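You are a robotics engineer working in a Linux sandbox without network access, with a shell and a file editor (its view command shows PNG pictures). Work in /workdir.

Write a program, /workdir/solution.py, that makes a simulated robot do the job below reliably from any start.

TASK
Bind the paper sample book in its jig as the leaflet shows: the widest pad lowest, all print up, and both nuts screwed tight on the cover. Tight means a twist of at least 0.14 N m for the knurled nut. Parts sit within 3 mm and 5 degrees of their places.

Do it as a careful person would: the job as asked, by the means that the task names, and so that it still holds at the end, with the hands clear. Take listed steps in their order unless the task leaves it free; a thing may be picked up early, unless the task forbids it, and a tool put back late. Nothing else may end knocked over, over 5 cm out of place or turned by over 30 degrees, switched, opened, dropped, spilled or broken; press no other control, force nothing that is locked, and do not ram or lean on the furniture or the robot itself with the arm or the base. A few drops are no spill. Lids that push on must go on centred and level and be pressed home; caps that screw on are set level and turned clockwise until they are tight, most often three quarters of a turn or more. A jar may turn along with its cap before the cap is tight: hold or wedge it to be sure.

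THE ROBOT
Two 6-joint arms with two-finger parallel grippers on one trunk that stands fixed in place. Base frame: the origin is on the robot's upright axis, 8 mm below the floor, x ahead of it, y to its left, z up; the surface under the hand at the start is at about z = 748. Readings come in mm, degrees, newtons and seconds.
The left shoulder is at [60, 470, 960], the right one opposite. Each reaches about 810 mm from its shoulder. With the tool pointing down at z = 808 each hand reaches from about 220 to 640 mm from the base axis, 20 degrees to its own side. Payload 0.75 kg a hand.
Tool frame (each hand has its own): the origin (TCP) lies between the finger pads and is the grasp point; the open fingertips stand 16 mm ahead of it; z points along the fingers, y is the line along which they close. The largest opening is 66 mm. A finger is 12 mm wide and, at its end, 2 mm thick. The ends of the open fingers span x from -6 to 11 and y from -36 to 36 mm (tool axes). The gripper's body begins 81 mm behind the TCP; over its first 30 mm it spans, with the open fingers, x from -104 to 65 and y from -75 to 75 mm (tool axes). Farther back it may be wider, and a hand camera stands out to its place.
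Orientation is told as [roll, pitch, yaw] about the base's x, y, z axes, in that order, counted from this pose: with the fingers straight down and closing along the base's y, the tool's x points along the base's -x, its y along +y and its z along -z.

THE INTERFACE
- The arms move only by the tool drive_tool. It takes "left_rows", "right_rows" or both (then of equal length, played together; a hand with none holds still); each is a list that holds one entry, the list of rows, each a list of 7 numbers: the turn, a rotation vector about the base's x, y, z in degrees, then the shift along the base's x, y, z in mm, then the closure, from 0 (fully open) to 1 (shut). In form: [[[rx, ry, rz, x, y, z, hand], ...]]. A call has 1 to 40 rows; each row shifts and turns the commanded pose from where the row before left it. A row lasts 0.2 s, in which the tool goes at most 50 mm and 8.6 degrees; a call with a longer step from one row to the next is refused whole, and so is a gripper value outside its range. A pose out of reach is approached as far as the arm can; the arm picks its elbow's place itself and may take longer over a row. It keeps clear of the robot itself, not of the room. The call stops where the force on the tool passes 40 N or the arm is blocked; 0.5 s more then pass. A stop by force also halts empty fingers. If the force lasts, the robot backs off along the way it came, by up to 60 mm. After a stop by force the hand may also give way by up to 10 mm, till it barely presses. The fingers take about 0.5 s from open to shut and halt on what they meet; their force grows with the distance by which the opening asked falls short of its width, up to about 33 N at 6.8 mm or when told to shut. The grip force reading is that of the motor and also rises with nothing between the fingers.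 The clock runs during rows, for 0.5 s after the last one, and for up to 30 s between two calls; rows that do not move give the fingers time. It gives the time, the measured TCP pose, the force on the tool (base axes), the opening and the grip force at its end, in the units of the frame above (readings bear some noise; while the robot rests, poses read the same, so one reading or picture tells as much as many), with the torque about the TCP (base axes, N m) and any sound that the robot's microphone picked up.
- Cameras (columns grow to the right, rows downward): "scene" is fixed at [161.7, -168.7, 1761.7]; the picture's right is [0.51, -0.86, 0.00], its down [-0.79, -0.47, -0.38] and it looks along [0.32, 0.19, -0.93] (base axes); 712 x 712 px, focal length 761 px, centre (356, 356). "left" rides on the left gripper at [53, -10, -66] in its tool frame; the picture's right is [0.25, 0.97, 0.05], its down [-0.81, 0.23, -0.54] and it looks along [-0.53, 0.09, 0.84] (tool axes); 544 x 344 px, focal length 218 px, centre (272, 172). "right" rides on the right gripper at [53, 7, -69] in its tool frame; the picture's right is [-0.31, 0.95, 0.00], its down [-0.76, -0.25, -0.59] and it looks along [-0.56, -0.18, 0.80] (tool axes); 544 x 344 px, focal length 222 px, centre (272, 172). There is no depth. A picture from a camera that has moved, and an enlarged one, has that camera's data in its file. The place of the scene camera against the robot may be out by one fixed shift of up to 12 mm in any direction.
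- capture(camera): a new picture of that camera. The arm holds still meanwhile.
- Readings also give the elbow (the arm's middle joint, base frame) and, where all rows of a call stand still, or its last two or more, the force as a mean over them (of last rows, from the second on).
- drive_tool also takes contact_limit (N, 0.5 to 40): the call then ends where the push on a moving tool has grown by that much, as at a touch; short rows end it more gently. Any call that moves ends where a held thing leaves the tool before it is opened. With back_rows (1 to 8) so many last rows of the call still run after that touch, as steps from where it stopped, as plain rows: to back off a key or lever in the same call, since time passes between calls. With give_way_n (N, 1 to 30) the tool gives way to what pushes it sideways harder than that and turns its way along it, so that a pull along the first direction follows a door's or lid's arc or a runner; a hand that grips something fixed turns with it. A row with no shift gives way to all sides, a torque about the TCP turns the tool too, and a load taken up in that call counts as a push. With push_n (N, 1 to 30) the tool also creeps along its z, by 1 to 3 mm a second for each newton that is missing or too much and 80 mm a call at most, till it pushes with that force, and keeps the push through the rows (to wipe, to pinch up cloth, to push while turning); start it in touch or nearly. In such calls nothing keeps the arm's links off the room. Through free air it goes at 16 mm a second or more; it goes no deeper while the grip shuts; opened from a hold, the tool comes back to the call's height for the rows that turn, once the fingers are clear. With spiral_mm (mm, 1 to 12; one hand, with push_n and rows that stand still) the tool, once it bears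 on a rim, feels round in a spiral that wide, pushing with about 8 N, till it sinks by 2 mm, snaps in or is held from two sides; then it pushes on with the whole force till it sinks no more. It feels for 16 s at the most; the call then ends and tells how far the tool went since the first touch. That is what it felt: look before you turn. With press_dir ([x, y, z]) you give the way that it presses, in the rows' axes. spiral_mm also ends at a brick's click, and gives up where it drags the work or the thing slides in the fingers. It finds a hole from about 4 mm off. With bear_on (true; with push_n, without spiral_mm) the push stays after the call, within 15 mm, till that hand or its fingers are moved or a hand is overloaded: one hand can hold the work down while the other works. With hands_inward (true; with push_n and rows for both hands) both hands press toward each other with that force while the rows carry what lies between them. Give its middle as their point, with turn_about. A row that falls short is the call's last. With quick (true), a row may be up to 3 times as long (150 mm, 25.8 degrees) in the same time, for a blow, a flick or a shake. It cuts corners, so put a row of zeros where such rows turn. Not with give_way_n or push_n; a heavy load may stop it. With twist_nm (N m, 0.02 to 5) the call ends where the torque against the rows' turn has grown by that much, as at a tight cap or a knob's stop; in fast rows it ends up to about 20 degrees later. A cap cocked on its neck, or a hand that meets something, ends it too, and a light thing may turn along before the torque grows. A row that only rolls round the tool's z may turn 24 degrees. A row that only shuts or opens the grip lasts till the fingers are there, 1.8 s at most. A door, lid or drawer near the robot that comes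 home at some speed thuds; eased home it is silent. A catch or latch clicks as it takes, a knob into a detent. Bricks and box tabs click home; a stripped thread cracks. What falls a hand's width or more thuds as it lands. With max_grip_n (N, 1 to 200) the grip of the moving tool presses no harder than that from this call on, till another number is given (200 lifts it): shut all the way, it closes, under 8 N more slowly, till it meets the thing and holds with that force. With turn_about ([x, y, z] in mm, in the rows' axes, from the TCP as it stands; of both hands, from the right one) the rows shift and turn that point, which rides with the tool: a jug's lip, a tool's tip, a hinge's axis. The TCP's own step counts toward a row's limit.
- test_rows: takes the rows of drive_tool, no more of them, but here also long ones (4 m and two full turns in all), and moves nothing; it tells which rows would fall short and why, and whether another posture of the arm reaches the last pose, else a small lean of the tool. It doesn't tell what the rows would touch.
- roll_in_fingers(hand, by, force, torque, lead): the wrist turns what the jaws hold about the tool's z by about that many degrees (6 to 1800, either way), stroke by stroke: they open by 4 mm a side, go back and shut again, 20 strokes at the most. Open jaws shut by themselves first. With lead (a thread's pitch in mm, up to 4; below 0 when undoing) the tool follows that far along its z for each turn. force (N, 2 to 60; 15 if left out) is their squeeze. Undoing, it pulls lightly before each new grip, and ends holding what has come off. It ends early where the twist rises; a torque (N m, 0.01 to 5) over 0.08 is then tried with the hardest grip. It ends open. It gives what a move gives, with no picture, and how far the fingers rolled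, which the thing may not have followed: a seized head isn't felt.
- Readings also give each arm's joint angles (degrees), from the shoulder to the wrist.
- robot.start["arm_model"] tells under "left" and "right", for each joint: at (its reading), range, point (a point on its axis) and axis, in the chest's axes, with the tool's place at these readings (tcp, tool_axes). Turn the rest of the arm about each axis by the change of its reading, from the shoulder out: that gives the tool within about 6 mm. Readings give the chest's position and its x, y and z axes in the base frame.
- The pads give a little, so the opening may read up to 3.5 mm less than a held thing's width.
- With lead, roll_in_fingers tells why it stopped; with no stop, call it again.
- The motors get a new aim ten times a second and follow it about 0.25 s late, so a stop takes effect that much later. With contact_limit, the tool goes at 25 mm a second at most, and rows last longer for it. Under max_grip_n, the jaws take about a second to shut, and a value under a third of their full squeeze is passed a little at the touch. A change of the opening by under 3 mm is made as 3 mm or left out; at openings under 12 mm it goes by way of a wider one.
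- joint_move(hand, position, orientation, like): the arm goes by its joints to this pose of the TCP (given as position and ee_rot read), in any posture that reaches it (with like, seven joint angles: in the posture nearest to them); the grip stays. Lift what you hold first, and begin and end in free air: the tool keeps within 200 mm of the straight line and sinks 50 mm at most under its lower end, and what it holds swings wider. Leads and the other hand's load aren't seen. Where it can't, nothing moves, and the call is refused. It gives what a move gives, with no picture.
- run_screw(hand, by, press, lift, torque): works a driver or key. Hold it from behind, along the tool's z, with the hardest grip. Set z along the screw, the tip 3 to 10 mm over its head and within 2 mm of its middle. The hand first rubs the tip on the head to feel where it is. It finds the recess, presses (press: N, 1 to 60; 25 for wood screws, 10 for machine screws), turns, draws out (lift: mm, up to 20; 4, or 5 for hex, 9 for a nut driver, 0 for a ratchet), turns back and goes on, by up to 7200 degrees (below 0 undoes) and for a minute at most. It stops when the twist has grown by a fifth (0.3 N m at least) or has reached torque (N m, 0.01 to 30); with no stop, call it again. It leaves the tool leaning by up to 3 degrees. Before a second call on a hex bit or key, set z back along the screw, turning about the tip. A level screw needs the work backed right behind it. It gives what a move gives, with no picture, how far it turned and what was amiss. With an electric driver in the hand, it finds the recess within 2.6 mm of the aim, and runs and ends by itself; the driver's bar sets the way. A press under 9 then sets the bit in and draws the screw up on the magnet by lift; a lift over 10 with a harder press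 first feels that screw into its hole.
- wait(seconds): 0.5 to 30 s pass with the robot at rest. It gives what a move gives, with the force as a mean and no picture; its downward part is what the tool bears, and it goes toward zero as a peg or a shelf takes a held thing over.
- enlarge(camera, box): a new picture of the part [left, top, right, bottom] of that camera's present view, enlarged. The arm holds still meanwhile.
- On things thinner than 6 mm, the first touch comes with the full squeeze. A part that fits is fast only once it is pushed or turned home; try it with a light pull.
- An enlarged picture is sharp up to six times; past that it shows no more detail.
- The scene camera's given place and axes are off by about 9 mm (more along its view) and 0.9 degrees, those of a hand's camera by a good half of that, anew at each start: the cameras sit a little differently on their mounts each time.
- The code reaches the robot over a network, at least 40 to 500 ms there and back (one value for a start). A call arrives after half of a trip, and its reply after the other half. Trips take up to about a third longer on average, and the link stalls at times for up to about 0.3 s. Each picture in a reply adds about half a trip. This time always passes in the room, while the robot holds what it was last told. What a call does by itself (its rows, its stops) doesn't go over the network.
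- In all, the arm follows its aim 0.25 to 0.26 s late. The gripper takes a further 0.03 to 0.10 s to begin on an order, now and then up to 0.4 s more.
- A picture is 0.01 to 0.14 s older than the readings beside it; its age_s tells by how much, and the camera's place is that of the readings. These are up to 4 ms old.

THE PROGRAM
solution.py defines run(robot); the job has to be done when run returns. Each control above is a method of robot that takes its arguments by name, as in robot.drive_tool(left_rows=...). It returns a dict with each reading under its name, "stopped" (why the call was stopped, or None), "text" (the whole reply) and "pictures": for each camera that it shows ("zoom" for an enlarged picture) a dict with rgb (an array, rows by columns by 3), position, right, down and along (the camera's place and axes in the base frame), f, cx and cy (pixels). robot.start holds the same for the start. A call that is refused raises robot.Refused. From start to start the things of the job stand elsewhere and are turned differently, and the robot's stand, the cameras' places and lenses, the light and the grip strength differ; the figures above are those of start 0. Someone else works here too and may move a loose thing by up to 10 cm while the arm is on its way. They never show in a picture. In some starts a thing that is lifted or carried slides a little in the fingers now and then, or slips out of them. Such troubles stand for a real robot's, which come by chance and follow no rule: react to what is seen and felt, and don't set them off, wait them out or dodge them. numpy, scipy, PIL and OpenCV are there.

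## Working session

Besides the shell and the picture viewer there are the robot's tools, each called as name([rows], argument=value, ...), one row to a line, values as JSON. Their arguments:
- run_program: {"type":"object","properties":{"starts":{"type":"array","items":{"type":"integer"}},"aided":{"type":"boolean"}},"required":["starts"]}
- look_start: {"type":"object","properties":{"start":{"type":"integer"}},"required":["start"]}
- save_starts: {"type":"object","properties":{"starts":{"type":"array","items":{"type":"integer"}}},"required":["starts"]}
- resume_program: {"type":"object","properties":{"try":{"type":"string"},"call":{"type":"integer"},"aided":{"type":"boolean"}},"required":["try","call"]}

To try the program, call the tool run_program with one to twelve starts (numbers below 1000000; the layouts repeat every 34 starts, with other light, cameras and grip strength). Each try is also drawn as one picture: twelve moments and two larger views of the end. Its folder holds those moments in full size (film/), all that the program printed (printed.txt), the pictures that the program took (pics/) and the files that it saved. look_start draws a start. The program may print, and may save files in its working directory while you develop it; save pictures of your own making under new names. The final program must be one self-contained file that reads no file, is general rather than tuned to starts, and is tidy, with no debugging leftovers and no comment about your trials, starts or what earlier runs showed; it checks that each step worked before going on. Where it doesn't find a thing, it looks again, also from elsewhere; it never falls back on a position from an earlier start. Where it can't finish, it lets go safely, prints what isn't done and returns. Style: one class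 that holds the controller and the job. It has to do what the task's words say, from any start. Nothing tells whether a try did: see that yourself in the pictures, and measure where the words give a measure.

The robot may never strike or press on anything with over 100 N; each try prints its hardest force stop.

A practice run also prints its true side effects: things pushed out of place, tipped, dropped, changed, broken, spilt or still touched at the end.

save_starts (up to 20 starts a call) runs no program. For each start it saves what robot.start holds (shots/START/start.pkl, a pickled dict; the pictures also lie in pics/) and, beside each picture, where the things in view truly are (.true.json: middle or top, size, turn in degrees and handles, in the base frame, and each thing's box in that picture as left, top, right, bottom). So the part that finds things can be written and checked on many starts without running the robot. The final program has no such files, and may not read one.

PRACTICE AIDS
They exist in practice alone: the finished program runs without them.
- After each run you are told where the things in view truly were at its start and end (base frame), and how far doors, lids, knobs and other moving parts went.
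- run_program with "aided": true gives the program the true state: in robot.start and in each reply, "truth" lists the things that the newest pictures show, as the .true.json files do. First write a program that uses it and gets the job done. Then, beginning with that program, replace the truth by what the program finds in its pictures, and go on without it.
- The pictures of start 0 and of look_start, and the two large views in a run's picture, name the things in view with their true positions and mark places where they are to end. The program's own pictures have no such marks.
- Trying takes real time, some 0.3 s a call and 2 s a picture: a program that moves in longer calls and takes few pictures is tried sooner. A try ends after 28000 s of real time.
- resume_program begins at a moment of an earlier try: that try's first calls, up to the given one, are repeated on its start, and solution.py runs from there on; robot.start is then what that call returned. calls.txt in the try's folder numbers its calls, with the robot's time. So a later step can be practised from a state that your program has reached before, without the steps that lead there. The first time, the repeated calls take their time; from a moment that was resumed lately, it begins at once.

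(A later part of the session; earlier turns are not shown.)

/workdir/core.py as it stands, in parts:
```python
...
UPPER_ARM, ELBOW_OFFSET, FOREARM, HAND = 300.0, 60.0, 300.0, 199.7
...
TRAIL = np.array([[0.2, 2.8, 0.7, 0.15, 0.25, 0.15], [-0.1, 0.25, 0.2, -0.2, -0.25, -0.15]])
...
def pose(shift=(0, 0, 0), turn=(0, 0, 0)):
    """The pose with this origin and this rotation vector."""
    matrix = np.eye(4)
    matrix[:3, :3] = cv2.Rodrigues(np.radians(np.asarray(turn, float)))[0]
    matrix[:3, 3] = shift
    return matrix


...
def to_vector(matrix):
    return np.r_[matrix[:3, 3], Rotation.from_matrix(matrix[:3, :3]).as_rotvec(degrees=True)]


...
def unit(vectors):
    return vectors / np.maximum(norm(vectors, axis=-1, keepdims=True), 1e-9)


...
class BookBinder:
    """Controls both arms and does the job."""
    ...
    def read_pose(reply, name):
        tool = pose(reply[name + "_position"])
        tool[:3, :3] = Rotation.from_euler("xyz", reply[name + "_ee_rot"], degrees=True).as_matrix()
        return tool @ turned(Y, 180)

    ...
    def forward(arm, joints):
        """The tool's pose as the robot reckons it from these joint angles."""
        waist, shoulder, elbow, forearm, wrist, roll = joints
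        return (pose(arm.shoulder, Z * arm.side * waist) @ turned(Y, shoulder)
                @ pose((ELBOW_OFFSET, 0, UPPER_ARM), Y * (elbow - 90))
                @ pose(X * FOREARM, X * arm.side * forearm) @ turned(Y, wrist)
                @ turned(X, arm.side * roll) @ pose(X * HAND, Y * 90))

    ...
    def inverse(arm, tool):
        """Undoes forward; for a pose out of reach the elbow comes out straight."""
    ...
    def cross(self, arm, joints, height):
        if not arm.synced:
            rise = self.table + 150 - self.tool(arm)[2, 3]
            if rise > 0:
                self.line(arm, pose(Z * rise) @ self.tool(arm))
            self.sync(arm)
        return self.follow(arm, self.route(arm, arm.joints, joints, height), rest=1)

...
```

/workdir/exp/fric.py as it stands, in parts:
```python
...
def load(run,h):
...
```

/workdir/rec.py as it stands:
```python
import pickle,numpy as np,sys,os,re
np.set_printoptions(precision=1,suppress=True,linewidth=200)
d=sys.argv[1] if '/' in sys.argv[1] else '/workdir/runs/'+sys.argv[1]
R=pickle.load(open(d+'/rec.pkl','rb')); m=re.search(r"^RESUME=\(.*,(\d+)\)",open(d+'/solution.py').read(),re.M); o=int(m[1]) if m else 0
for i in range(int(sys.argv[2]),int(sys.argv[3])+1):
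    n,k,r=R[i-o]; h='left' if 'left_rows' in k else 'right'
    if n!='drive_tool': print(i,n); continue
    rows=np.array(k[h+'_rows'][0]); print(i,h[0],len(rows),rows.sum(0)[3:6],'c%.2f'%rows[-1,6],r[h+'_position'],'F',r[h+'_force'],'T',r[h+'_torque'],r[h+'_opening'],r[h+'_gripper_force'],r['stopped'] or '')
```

```bash
cd /workdir; grep -v " fit \|holes" $(./L)/log.txt | cut -c1-250 | tail -70
```

```text
[533 704s] PLAN brass [386.39   6.51 739.26  -0.08  -0.72  -0.  ] right lean 20 e 0 flip 0 cost 0.30 direct
[547 730s] PICK brass True 19.9 [ 0.92 -0.16  1.1  -1.12  0.1  -0.24]
[570 756s] ENGAGED None
[579 767s] SEAT brass [ 0.05  1.15  4.9   0.22  0.56 -0.03]
[586 789s] TURN r lean 20 n 27 1 [0.1 -0.9 -2.2 F9 T0.02] [0.0 0.2 -3.9 F11 T0.02] [0.0 -0.6 -9.6 F1 T0.04]
[593 808s] TURN r lean 20 n 27 1 [-0.7 -1.7 -6.5 F2 T-0.02] [-0.8 0.9 -7.6 F12 T0.04] [1.0 2.9 -10.0 F3 T0.05]
[600 830s] TURN r lean 20 n 27 1 [0.3 -1.7 -1.9 F3 T-0.00] [-1.5 1.3 -3.4 F11 T0.02] [-1.5 1.5 -7.7 F2 T0.02]
[608 850s] TURN r lean 20 n 27 1 [-1.4 -2.9 -10.4 F1 T-0.07] [-3.0 2.1 -11.0 F13 T0.12] [-1.9 4.0 -11.3 F8 T0.02]
[615 869s] TURN r lean 20 n 27 1 [-1.1 -1.6 -6.2 F-0 T-0.02] [-0.4 0.6 -7.9 F11 T0.07] [-0.2 0.5 -10.6 F4 T0.04]
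[622 890s] TURN r lean 20 n 27 1 [1.3 -1.8 -0.3 F1 T-0.01] [-1.7 1.6 -2.0 F10 T0.05] [-0.8 2.0 -7.9 F-0 T0.01]
[629 911s] TURN r lean 20 n 27 1 [0.0 -4.0 -10.1 F0 T-0.05] [-3.2 2.1 -10.2 F13 T0.06] [-2.0 4.1 -10.3 F4 T-0.04]
[636 931s] TURN r lean 20 n 27 1 [-0.2 -2.5 -9.3 F4 T0.00] [-1.5 0.9 -9.7 F11 T0.08] [-0.7 2.7 -9.8 F5 T0.03]
[643 951s] TURN r lean 20 n 27 1 [-1.0 -3.4 -8.8 F-0 T-0.02] [-2.0 1.3 -9.8 F12 T0.09] [-0.5 0.5 -9.4 F6 T0.04]
[650 973s] TURN r lean 20 n 27 1 [0.4 -3.5 -9.3 F8 T-0.08] [-3.2 1.8 -9.5 F13 T0.09] [-2.6 3.4 -9.0 F4 T-0.02]
[657 992s] TURN r lean 20 n 27 1 [-0.2 -2.4 -5.6 F2 T-0.03] [-1.1 0.8 -6.8 F11 T0.08] [0.2 0.8 -8.8 F4 T-0.01]
[664 1013s] TURN r lean 20 n 27 1 [-1.1 -4.5 -6.3 F1 T-0.00] [-3.6 2.1 -8.5 F10 T0.09] [-1.4 0.8 -8.5 F4 T0.02]
[671 1033s] TURN r lean 20 n 27 1 [1.5 -1.9 -3.2 F9 T0.00] [-2.7 1.0 -5.0 F10 T0.06] [0.1 0.2 -6.5 F3 T0.01]
[678 1054s] TURN r lean 20 n 27 1 [-0.6 -4.3 -7.6 F-0 T-0.03] [-3.5 2.2 -8.3 F11 T0.08] [-1.0 0.6 -7.9 F4 T-0.02]
[685 1065s] SEAT brass [-0.41  1.2   1.01 -0.05 -0.57 -0.  ]
[699 1088s] TURN r lean 20 n 13 6 [-0.4 -1.7 -3.4 F2 T0.03] [-0.2 -2.9 -3.6 F4 T-0.02] [0.0 -2.6 -3.6 F5 T-0.03] [0.1 -2.6 -3.7 F8 T-0.02] [-0.3 -2.2 -4.2 F10 T0.02] [-0.1 -2.0 -4.1 F9 T0.01] [-0.4 -1.7 -4.3 F10 T0.04] [1.5 -3.5 -7.4 F1 T-0.01]
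[713 1106s] TURN r lean 20 n 13 6 [-0.9 -1.1 -3.3 F3 T0.06] [0.3 -1.7 -3.5 F5 T-0.03] [0.0 -1.7 -3.7 F4 T-0.04] [0.4 -1.6 -3.7 F8 T-0.02] [0.2 -1.6 -3.9 F10 T0.00] [0.0 -1.4 -4.0 F10 T-0.01] [-0.0 -1.3 -4.0 F11 T0.02] [2.0 -2.5 -7.2 F2 T0.00]
[726 1124s] TURN r lean 20 n 13 6 [0.0 -1.7 1.2 F2 T0.04] [0.6 -2.1 1.1 F5 T-0.07] [0.5 -2.1 1.2 F4 T0.00] [0.6 -1.9 1.0 F9 T-0.02] [0.3 -1.8 0.6 F10 T-0.01] [-0.4 -1.6 0.7 F11 T0.04] [-0.4 -1.4 0.8 F10 T0.03] [1.7 -2.6 -1.7 F1 T0.01]
[740 1143s] TURN r lean 20 n 13 6 [-0.8 -1.3 -4.9 F3 T0.01] [0.3 -1.0 -4.5 F5 T-0.05] [0.4 -1.3 -4.3 F4 T0.03] [0.1 -1.1 -4.6 F8 T-0.01] [0.3 -1.3 -4.8 F10 T0.05] [0.3 -1.4 -4.8 F11 T0.03] [0.2 -0.8 -4.8 F11 T0.03] [1.2 -1.9 -6.9 F3 T-0.02]
[753 1161s] TURN r lean 20 n 13 6 [-0.5 -1.5 0.9 F9 T0.07] [0.4 -2.0 1.1 F5 T-0.03] [0.1 -1.9 1.1 F4 T-0.01] [0.5 -1.5 1.0 F8 T-0.03] [-0.1 -1.8 0.4 F10 T0.03] [-0.0 -1.5 0.6 F10 T-0.01] [0.0 -0.8 0.6 F10 T0.01] [2.2 -2.1 -2.6 F1 T-0.02]
[766 1179s] TURN r lean 20 n 13 6 [-0.1 -1.2 -2.0 F9 T0.09] [0.9 -2.1 -1.9 F5 T-0.06] [0.8 -2.2 -1.8 F5 T-0.04] [1.1 -2.0 -2.0 F8 T-0.00] [1.2 -1.8 -2.3 F10 T0.02] [-0.5 -1.6 -2.7 F10 T0.01] [-0.2 -1.4 -2.8 F11 T-0.02] [2.5 -3.6 -5.7 F2 T-0.01]
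[779 1196s] TURN r lean 20 n 13 6 [-0.1 -2.4 -2.3 F3 T0.04] [0.9 -2.6 -2.3 F5 T-0.03] [0.8 -2.5 -2.3 F5 T-0.03] [1.4 -2.2 -2.3 F9 T-0.04] [1.6 -2.0 -2.6 F12 T-0.01] [0.9 -1.8 -2.8 F10 T-0.00] [0.8 -1.5 -3.0 F10 T0.00] [3.9 -3.6 -5.5 F0 T0.00]
[793 1215s] TURN r lean 20 n 13 6 [-1.5 -2.4 -7.2 F0 T0.01] [0.2 -2.7 -7.3 F5 T-0.03] [0.7 -2.6 -7.2 F5 T0.04] [0.5 -2.1 -7.6 F8 T0.06] [0.7 -2.2 -7.6 F11 T0.09] [-0.3 -1.7 -7.6 F10 T0.11] [-0.1 -1.3 -7.9 F10 T0.03] [0.8 -0.9 -7.9 F3 T0.02]
[800 1227s] SEAT brass [ 0.6   1.72 -0.11  2.7   0.94 -0.  ]
[813 1249s] TURN r lean 20 n 13 6 [-0.4 -1.1 -0.3 F3 T-0.00] [0.3 -1.2 -0.3 F5 T0.19] [0.6 -1.1 -0.8 F3 T0.13] [0.2 -0.9 -1.6 F6 T0.04] [-1.0 -1.0 -2.1 F10 T0.23] [-1.7 -1.1 -2.4 F8 T0.12] [-1.1 -0.5 -3.4 F8 T0.08] [1.9 -1.2 -4.8 F2 T-0.05]
[827 1267s] TURN r lean 20 n 13 6 [-1.6 -1.7 -6.6 F6 T0.03] [-0.5 -2.2 -6.7 F4 T0.02] [-0.7 -2.0 -6.7 F6 T-0.01] [-1.0 -1.9 -7.1 F9 T-0.03] [-1.2 -1.7 -6.9 F12 T0.03] [-1.3 -1.6 -6.9 F12 T0.05] [-1.1 -0.6 -6.9 F12 T0.05] [2.5 0.6 -6.8 F2 T-0.00]
[840 1285s] TURN r lean 20 n 13 6 [-0.4 -1.8 1.5 F6 T-0.00] [1.0 -1.6 1.5 F4 T0.23] [0.9 -1.4 0.9 F4 T0.12] [1.2 -1.0 0.3 F7 T-0.01] [-0.7 -0.9 -0.3 F10 T0.20] [-1.0 -0.8 -0.3 F10 T0.13] [-1.7 -0.4 -0.9 F10 T0.08] [1.4 -2.2 -4.3 F2 T0.03]
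[847 1297s] SEAT brass [ 0.43  1.34 -0.91  2.46  0.67 -0.01]
[847 1297s] FASTENED 55.0
[852 1305s] PLAN brass [ 600.49 -270.96  738.13    0.05    0.53   -0.  ] right lean 35 e 0 flip 0 cost 1.08 direct
[865 1324s] PICK brass True 19.9 [-1.89  0.01  3.15  0.33 -0.84 -0.51]
[903 1364s] ENGAGED None
[912 1375s] SEAT brass [-0.35  1.17  4.85 -0.04 -0.41  0.  ]
[923 1412s] TURN l lean 0 n 68 1 [-0.5 -0.2 2.3 F2 T0.03] [0.4 -0.6 0.8 F12 T0.02] [0.4 -0.4 0.1 F1 T-0.03]
[934 1446s] TURN l lean 0 n 68 1 [-0.2 -0.5 1.7 F8 T-0.01] [0.0 -0.8 0.2 F13 T0.07] [-1.2 0.1 -4.2 F2 T-0.00]
[945 1485s] TURN l lean 0 n 68 1 [0.1 -0.9 2.0 F9 T-0.01] [-0.5 -1.1 0.3 F14 T0.04] [-2.7 -2.3 -1.7 F1 T-0.03]
[956 1525s] TURN l lean 0 n 68 1 [-1.7 1.9 -0.8 F2 T0.03] [-1.9 0.4 -2.6 F12 T0.05] [-3.2 1.1 -5.1 F0 T-0.02]
[968 1563s] TURN l lean 0 n 68 1 [-0.7 0.4 -0.1 F3 T0.02] [-0.9 -0.2 -1.7 F14 T0.04] [-1.4 -0.6 -1.6 F2 T-0.01]
[979 1592s] TURN l lean 0 n 47 1 [-0.4 -0.1 -1.1 F7 T0.00] [-0.3 -1.8 -2.2 F10 T0.07] [0.3 -4.5 3.6 F-0 T-0.00]
[986 1600s] SEAT brass [ 0.6   0.62  0.75 -0.62 -0.07 -0.01]
[1000 1622s] TURN l lean 0 n 13 6 [-1.0 0.5 -2.3 F5 T0.00] [-0.6 0.5 -2.6 F10 T0.04] [-0.3 0.7 -2.6 F10 T0.05] [-0.3 0.9 -2.6 F10 T0.04] [-0.1 1.1 -2.6 F7 T0.10] [0.2 1.2 -2.6 F7 T0.02] [0.3 1.0 -2.5 F5 T0.09] [-1.1 -1.6 -2.6 F1 T-0.04]
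[1015 1641s] TURN l lean 0 n 13 6 [1.6 0.4 1.4 F2 T0.02] [1.5 0.0 1.1 F8 T0.06] [1.1 -0.2 1.1 F10 T0.10] [1.0 -0.6 0.8 F12 T0.06] [0.8 -0.6 1.1 F13 T0.05] [0.7 -1.1 1.1 F6 T0.04] [0.7 -1.2 1.0 F12 T0.03] [-1.0 -2.8 0.8 F1 T-0.03]
[1029 1659s] TURN l lean 0 n 13 6 [-1.9 0.9 0.4 F2 T0.01] [-1.2 0.7 0.2 F10 T0.04] [-0.9 1.0 0.2 F11 T0.06] [-0.7 1.2 0.2 F10 T0.04] [-0.3 1.5 0.1 F10 T0.02] [0.1 1.7 0.0 F9 T0.03] [0.5 1.8 -0.2 F13 T-0.02] [-2.6 -1.2 -0.6 F1 T-0.05]
[1044 1678s] TURN l lean 0 n 13 6 [-1.4 1.1 -0.0 F0 T0.07] [-1.2 0.9 -0.3 F8 T0.08] [-1.0 1.0 -0.3 F12 T0.04] [-0.7 1.4 -0.4 F9 T0.05] [-0.3 1.8 -0.4 F9 T0.02] [-0.0 2.0 -0.4 F9 T0.01] [0.3 2.1 -0.4 F8 T-0.03] [-2.9 -1.0 -2.2 F1 T-0.01]
[1059 1697s] TURN l lean 0 n 13 6 [-0.1 0.2 -0.8 F2 T0.06] [0.0 0.2 -0.9 F8 T0.05] [-0.5 0.7 -0.9 F7 T0.01] [-0.3 0.9 -1.0 F8 T0.04] [-0.4 1.0 -0.9 F7 T0.02] [0.0 0.8 -1.0 F12 T0.00] [0.3 0.7 -1.0 F12 T0.03] [-1.7 -2.0 -1.2 F2 T-0.04]
[1074 1716s] TURN l lean 0 n 13 6 [-1.8 1.7 -4.1 F2 T0.01] [-1.1 1.6 -4.2 F12 T0.03] [-1.2 1.5 -4.5 F8 T0.01] [-0.8 1.7 -4.7 F10 T0.04] [-0.4 1.9 -4.8 F13 T0.01] [-0.0 2.1 -4.8 F9 T0.01] [0.3 2.3 -4.8 F11 T0.06] [-2.6 -1.3 -4.5 F2 T0.01]
[1089 1735s] TURN l lean 0 n 13 6 [-0.0 0.3 0.0 F4 T0.01] [-0.0 0.4 -0.2 F11 T0.08] [-0.0 0.6 -0.1 F7 T0.18] [0.0 0.7 -0.1 F8 T0.22] [0.4 0.8 -0.6 F6 T0.30] [0.6 0.5 -1.4 F12 T0.13] [0.7 0.3 -1.8 F10 T-0.01] [-2.4 -2.1 -1.7 F1 T-0.05]
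[1104 1754s] TURN l lean 0 n 13 6 [0.2 0.2 0.2 F3 T0.00] [-0.8 0.3 -0.3 F7 T0.28] [-0.4 -0.1 -0.8 F8 T0.23] [0.2 -0.2 -1.4 F13 T-0.02] [-0.6 0.4 -1.4 F5 T0.23] [-0.5 0.6 -1.4 F3 T0.23] [-0.2 -0.1 -1.8 F3 T0.16] [-2.6 -2.5 -1.6 F-0 T-0.06]
[1112 1772s] SEAT brass [ 0.5  -0.41  0.94 -1.44  0.3  -0.  ]
[1112 1772s] FASTENED -55.0
[1112 1772s] WITHDRAW
[1113 1778s] end cpu 19
```

```bash
cd /workdir; cat > exp/lagz.py <<'EOF'
import sys,pickle; sys.path.insert(0,'/workdir')
from core import *
np.set_printoptions(precision=1,suppress=True,linewidth=200)
b=BookBinder(Record(start=pickle.load(open('/workdir/runs/021_start7/rec.pkl','rb'))[0][2]))
for d in sys.argv[1:]:
    R=pickle.load(open('/workdir/runs/%s/rec.pkl'%d,'rb'))
    if d[:3] in('029',): R=pickle.load(open('/workdir/runs/021_start7/rec.pkl','rb'))[:529]+R[1:]
    for arm in b.arms:
        h=arm.name; C=None; D=[]; z0=0
        for i,(n,k,r) in enumerate(R):
            if n=='joint_move' and k['hand']==h: C=b.read_pose({h+'_position':k['position'],h+'_ee_rot':k['orientation']},h)
            if n=='drive_tool' and h+'_rows' in k and C is not None:
                rows=k[h+'_rows'][0]
                for row in rows:
                    C=C.copy(); C[:3,:3]=pose(turn=row[:3])[:3,:3]@C[:3,:3]; C[:3,3]+=row[3:6]
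                if r['stopped'] or 'out of reach' in r['text']: C=None; continue
                z=r[h+'_position'][2]; q=b.inverse(arm,b.read_pose(r,h))
                if len(rows)==1 and rows[0][5]<-1 and z-z0<0.7*rows[0][5] and (i>528 or d[:3]!='029'): D.append((C[2,3]-z,r[h+'_force'][2],(q-b.inverse(arm,C))[1]))
                z0=z
        if D: print(d,h,len(D),*[np.percentile(c,[0,10,50,90,100]) for c in np.transpose(D)])
EOF
python3 exp/lagz.py 021_start1 021_start2 021_start7 029_start7; python3 rec.py 029_start7 601 608
```

```text
021_start1 left 50 [ 1.9  4.3  7.   9.5 30.1] [-2.7  0.7  1.6  2.4  3.1] [-0.1  0.   0.5  0.7  2.7]
021_start1 right 23 [0.3 1.3 6.3 8.9 9.6] [0.  0.6 1.8 2.9 3.9] [0.2 0.3 0.7 0.9 1. ]
021_start2 left 42 [1.6 2.4 5.4 8.3 9. ] [-0.4  0.6  2.   3.   3.6] [-0.1  0.3  0.5  0.8  1. ]
021_start2 right 54 [1.1 2.8 6.2 9.  9.8] [0.2 0.8 1.8 2.6 4.2] [-0.3  0.1  0.4  0.6  0.7]
021_start7 left 97 [-1.   1.6  4.4  7.5 15.4] [-0.5  0.6  2.   2.9  7.1] [-0.4 -0.2  0.1  0.4  1.6]
021_start7 right 17 [1.1 1.9 3.5 5.9 7.2] [1.3 1.8 2.5 3.6 4. ] [0.1 0.1 0.3 0.6 0.6]
029_start7 left 32 [-0.2  0.3  1.9  4.2  5.7] [-0.5  0.7  2.1  2.9  4.5] [-0.1  0.1  0.4  0.7  0.9]
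029_start7 right 28 [-6.1  1.8  3.   4.7 16.3] [ 1.5  1.7  2.5  6.  11.8] [0.5 0.8 1.1 1.4 2.8]
601 r 27 [ 9.1 -5.  27.2] c0.47 [481.4, -10.3, 843.1] F [2.0, 2.8, 2.0] T [-0.15, 0.16, 0.06] 35.5 0.0 
602 r 3 [ 3.   3.6 17.4] c0.47 [482.6, -9.6, 839.1] F [11.0, 9.3, -0.8] T [-0.12, 0.11, 0.06] 35.5 0.0 
603 r 1 [ -6.2  -4.2 -35.3] c0.47 [479.7, -11.6, 827.5] F [0.3, 0.1, 2.4] T [-0.1, 0.13, 0.05] 35.5 0.1 
604 r 1 [ -2.   -0.8 -10.4] c0.47 [477.5, -13.6, 813.5] F [7.3, 4.8, 6.7] T [-0.26, 0.21, 0.1] 35.9 0.3 
605 r 2 [0. 0. 0.] c1.00 [477.4, -13.3, 814.3] F [-6.2, -5.9, 0.8] T [0.06, -0.03, -0.09] 19.9 30.5 
606 r 28 [-10.1   6.3 -18.7] c1.00 [470.5, -5.1, 812.2] F [-8.9, -11.4, 12.7] T [-0.08, 0.01, 0.1] 19.5 30.3 
607 r 1 [ 4.8  1.  11.8] c1.00 [470.8, -5.0, 812.3] F [-12.9, -15.8, 6.7] T [0.12, -0.08, 0.05] 19.5 30.1 
608 r 2 [0. 0. 0.] c0.47 [471.6, -3.2, 812.0] F [0.8, 2.4, 8.5] T [-0.23, 0.18, -0.07] 35.5 0.1 
```

```bash
cd /workdir; cat > exp/lagc.py <<'EOF'
import sys,pickle; sys.path.insert(0,'/workdir')
from core import *
np.set_printoptions(precision=1,suppress=True,linewidth=200)
b=BookBinder(Record(start=pickle.load(open('/workdir/runs/021_start7/rec.pkl','rb'))[0][2]))
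for d in sys.argv[1:]:
    R=pickle.load(open('/workdir/runs/%s/rec.pkl'%d,'rb'))
    if d[:3] in('029',): R=pickle.load(open('/workdir/runs/021_start7/rec.pkl','rb'))[:529]+R[1:]
    for arm in b.arms:
        h=arm.name; C=None; D=[]; seg=0
        for i,(n,k,r) in enumerate(R):
            if n=='joint_move' and k['hand']==h: C=b.read_pose({h+'_position':k['position'],h+'_ee_rot':k['orientation']},h); seg+=1
            if n=='drive_tool' and h+'_rows' in k and C is not None:
                rows=k[h+'_rows'][0]
                for row in rows:
                    C=C.copy(); C[:3,:3]=pose(turn=row[:3])[:3,:3]@C[:3,:3]; C[:3,3]+=row[3:6]
                if r['stopped'] or 'out of reach' in r['text']: C=None; continue
                q=b.inverse(arm,b.read_pose(r,h)); T=b.forward(arm,q)
                J=np.array([np.r_[(b.forward(arm,q+e*.01)-T)[:3,3]*5730,to_vector(b.forward(arm,q+e*.01)@inv(T))[3:]*1e5] for e in np.eye(6)])
                aim=b.forward(arm,q-TRAIL.mean(0)); w=lambda T:T[:3,3]-HAND*T[:3,2]
                u=unit(w(T)-arm.shoulder); e=w(aim)-w(C)
                D.append((i,seg,e@u,e@unit(np.cross(Z,u)),*e[:2],q[2]))
        D=np.array(D); D=D[D[:,6]<75]
        print(d,h,' | '.join('%d/%d r%.1f±%.1f s%.1f±%.1f'%(c[0,0],c[0,1],c[:,2].mean(),c[:,2].std(),c[:,3].mean(),c[:,3].std()) for c in np.array_split(D,max(1,len(D)//40))))
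EOF
python3 exp/lagc.py 021_start1 021_start2 029_start7
```

```text
021_start1 left 6/1 r0.1±0.9 s0.2±1.4 | 195/1 r-0.2±0.8 s0.2±1.3 | 251/1 r-0.3±0.8 s-0.4±1.0
021_start1 right 37/1 r0.8±0.7 s-0.1±1.0
021_start2 left 6/1 r1.0±0.9 s0.1±1.2 | 244/1 r0.5±0.8 s0.1±1.4
021_start2 right 37/1 r-0.3±0.9 s-1.6±1.3 | 282/1 r-0.1±0.9 s-0.2±1.2
029_start7 left 6/1 r-0.7±0.8 s0.2±1.4 | 133/1 r-1.2±0.7 s1.0±0.9 | 208/1 r-1.1±0.6 s0.0±0.9 | 266/1 r-0.6±0.7 s1.9±1.3 | 389/1 r1.5±0.8 s2.8±2.1 | 510/2 r0.9±0.9 s-1.2±2.5 | 941/2 r1.9±1.1 s-3.7±1.8 | 984/2 r1.6±0.7 s-2.9±3.1 | 1027/2 r1.2±0.6 s-3.3±3.2 | 1068/2 r1.2±0.7 s-2.9±3.3
029_start7 right 37/1 r1.4±1.5 s-0.9±1.9 | 557/2 r2.7±1.2 s-2.1±1.9 | 608/2 r2.7±1.4 s-3.9±1.9 | 652/2 r3.0±1.3 s-5.1±1.6 | 700/2 r3.8±1.1 s-5.5±1.7 | 744/2 r4.5±1.2 s-5.5±1.3 | 788/2 r4.3±1.2 s-5.1±1.7 | 836/2 r3.7±0.8 s-6.3±2.2
```

```bash
cd /workdir; grep -h "out of reach" runs/*/log.txt | cut -c1-420 | sed 's/[0-9.]\+/N/g' | sort | uniq -c | sort -rn | head -5; grep -n "sync" src/*.py | cut -c1-150
```

```text
     19    !! N drive_tool None ['left hand out of reach, approached as far as the arm can: row N (row N: joint N at its end (N is at the shoulder); short by N mm and N degrees)']
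      1    !! N drive_tool None ['right hand out of reach, approached as far as the arm can: row N (row N: joint N at its end (N is at the shoulder); short by N mm and N degrees)']
src/b_arm.py:19:                     closure=0.0, synced=False, parked=False, held=None, table_tint=None)
src/b_arm.py:138:                arm.command, arm.synced = arm.joints - TRAIL.mean(0), False
src/b_arm.py:142:    def sync(self, arm):
src/b_arm.py:149:        arm.command, arm.synced = joints, True
src/b_arm.py:178:        while height > 0.5 and arm.synced and behind < 3 * press and (behind < 2 or arm.force < FRICTION + press):
src/b_arm.py:202:        if not arm.synced:
src/b_arm.py:206:            self.sync(arm)
src/g_bind.py:53:                self.line(arm, pose(Z * (tips + 20 if height > tips - 4 or not arm.synced else height + 7)) @ goal)
src/g_bind.py:54:            if not arm.synced:
```

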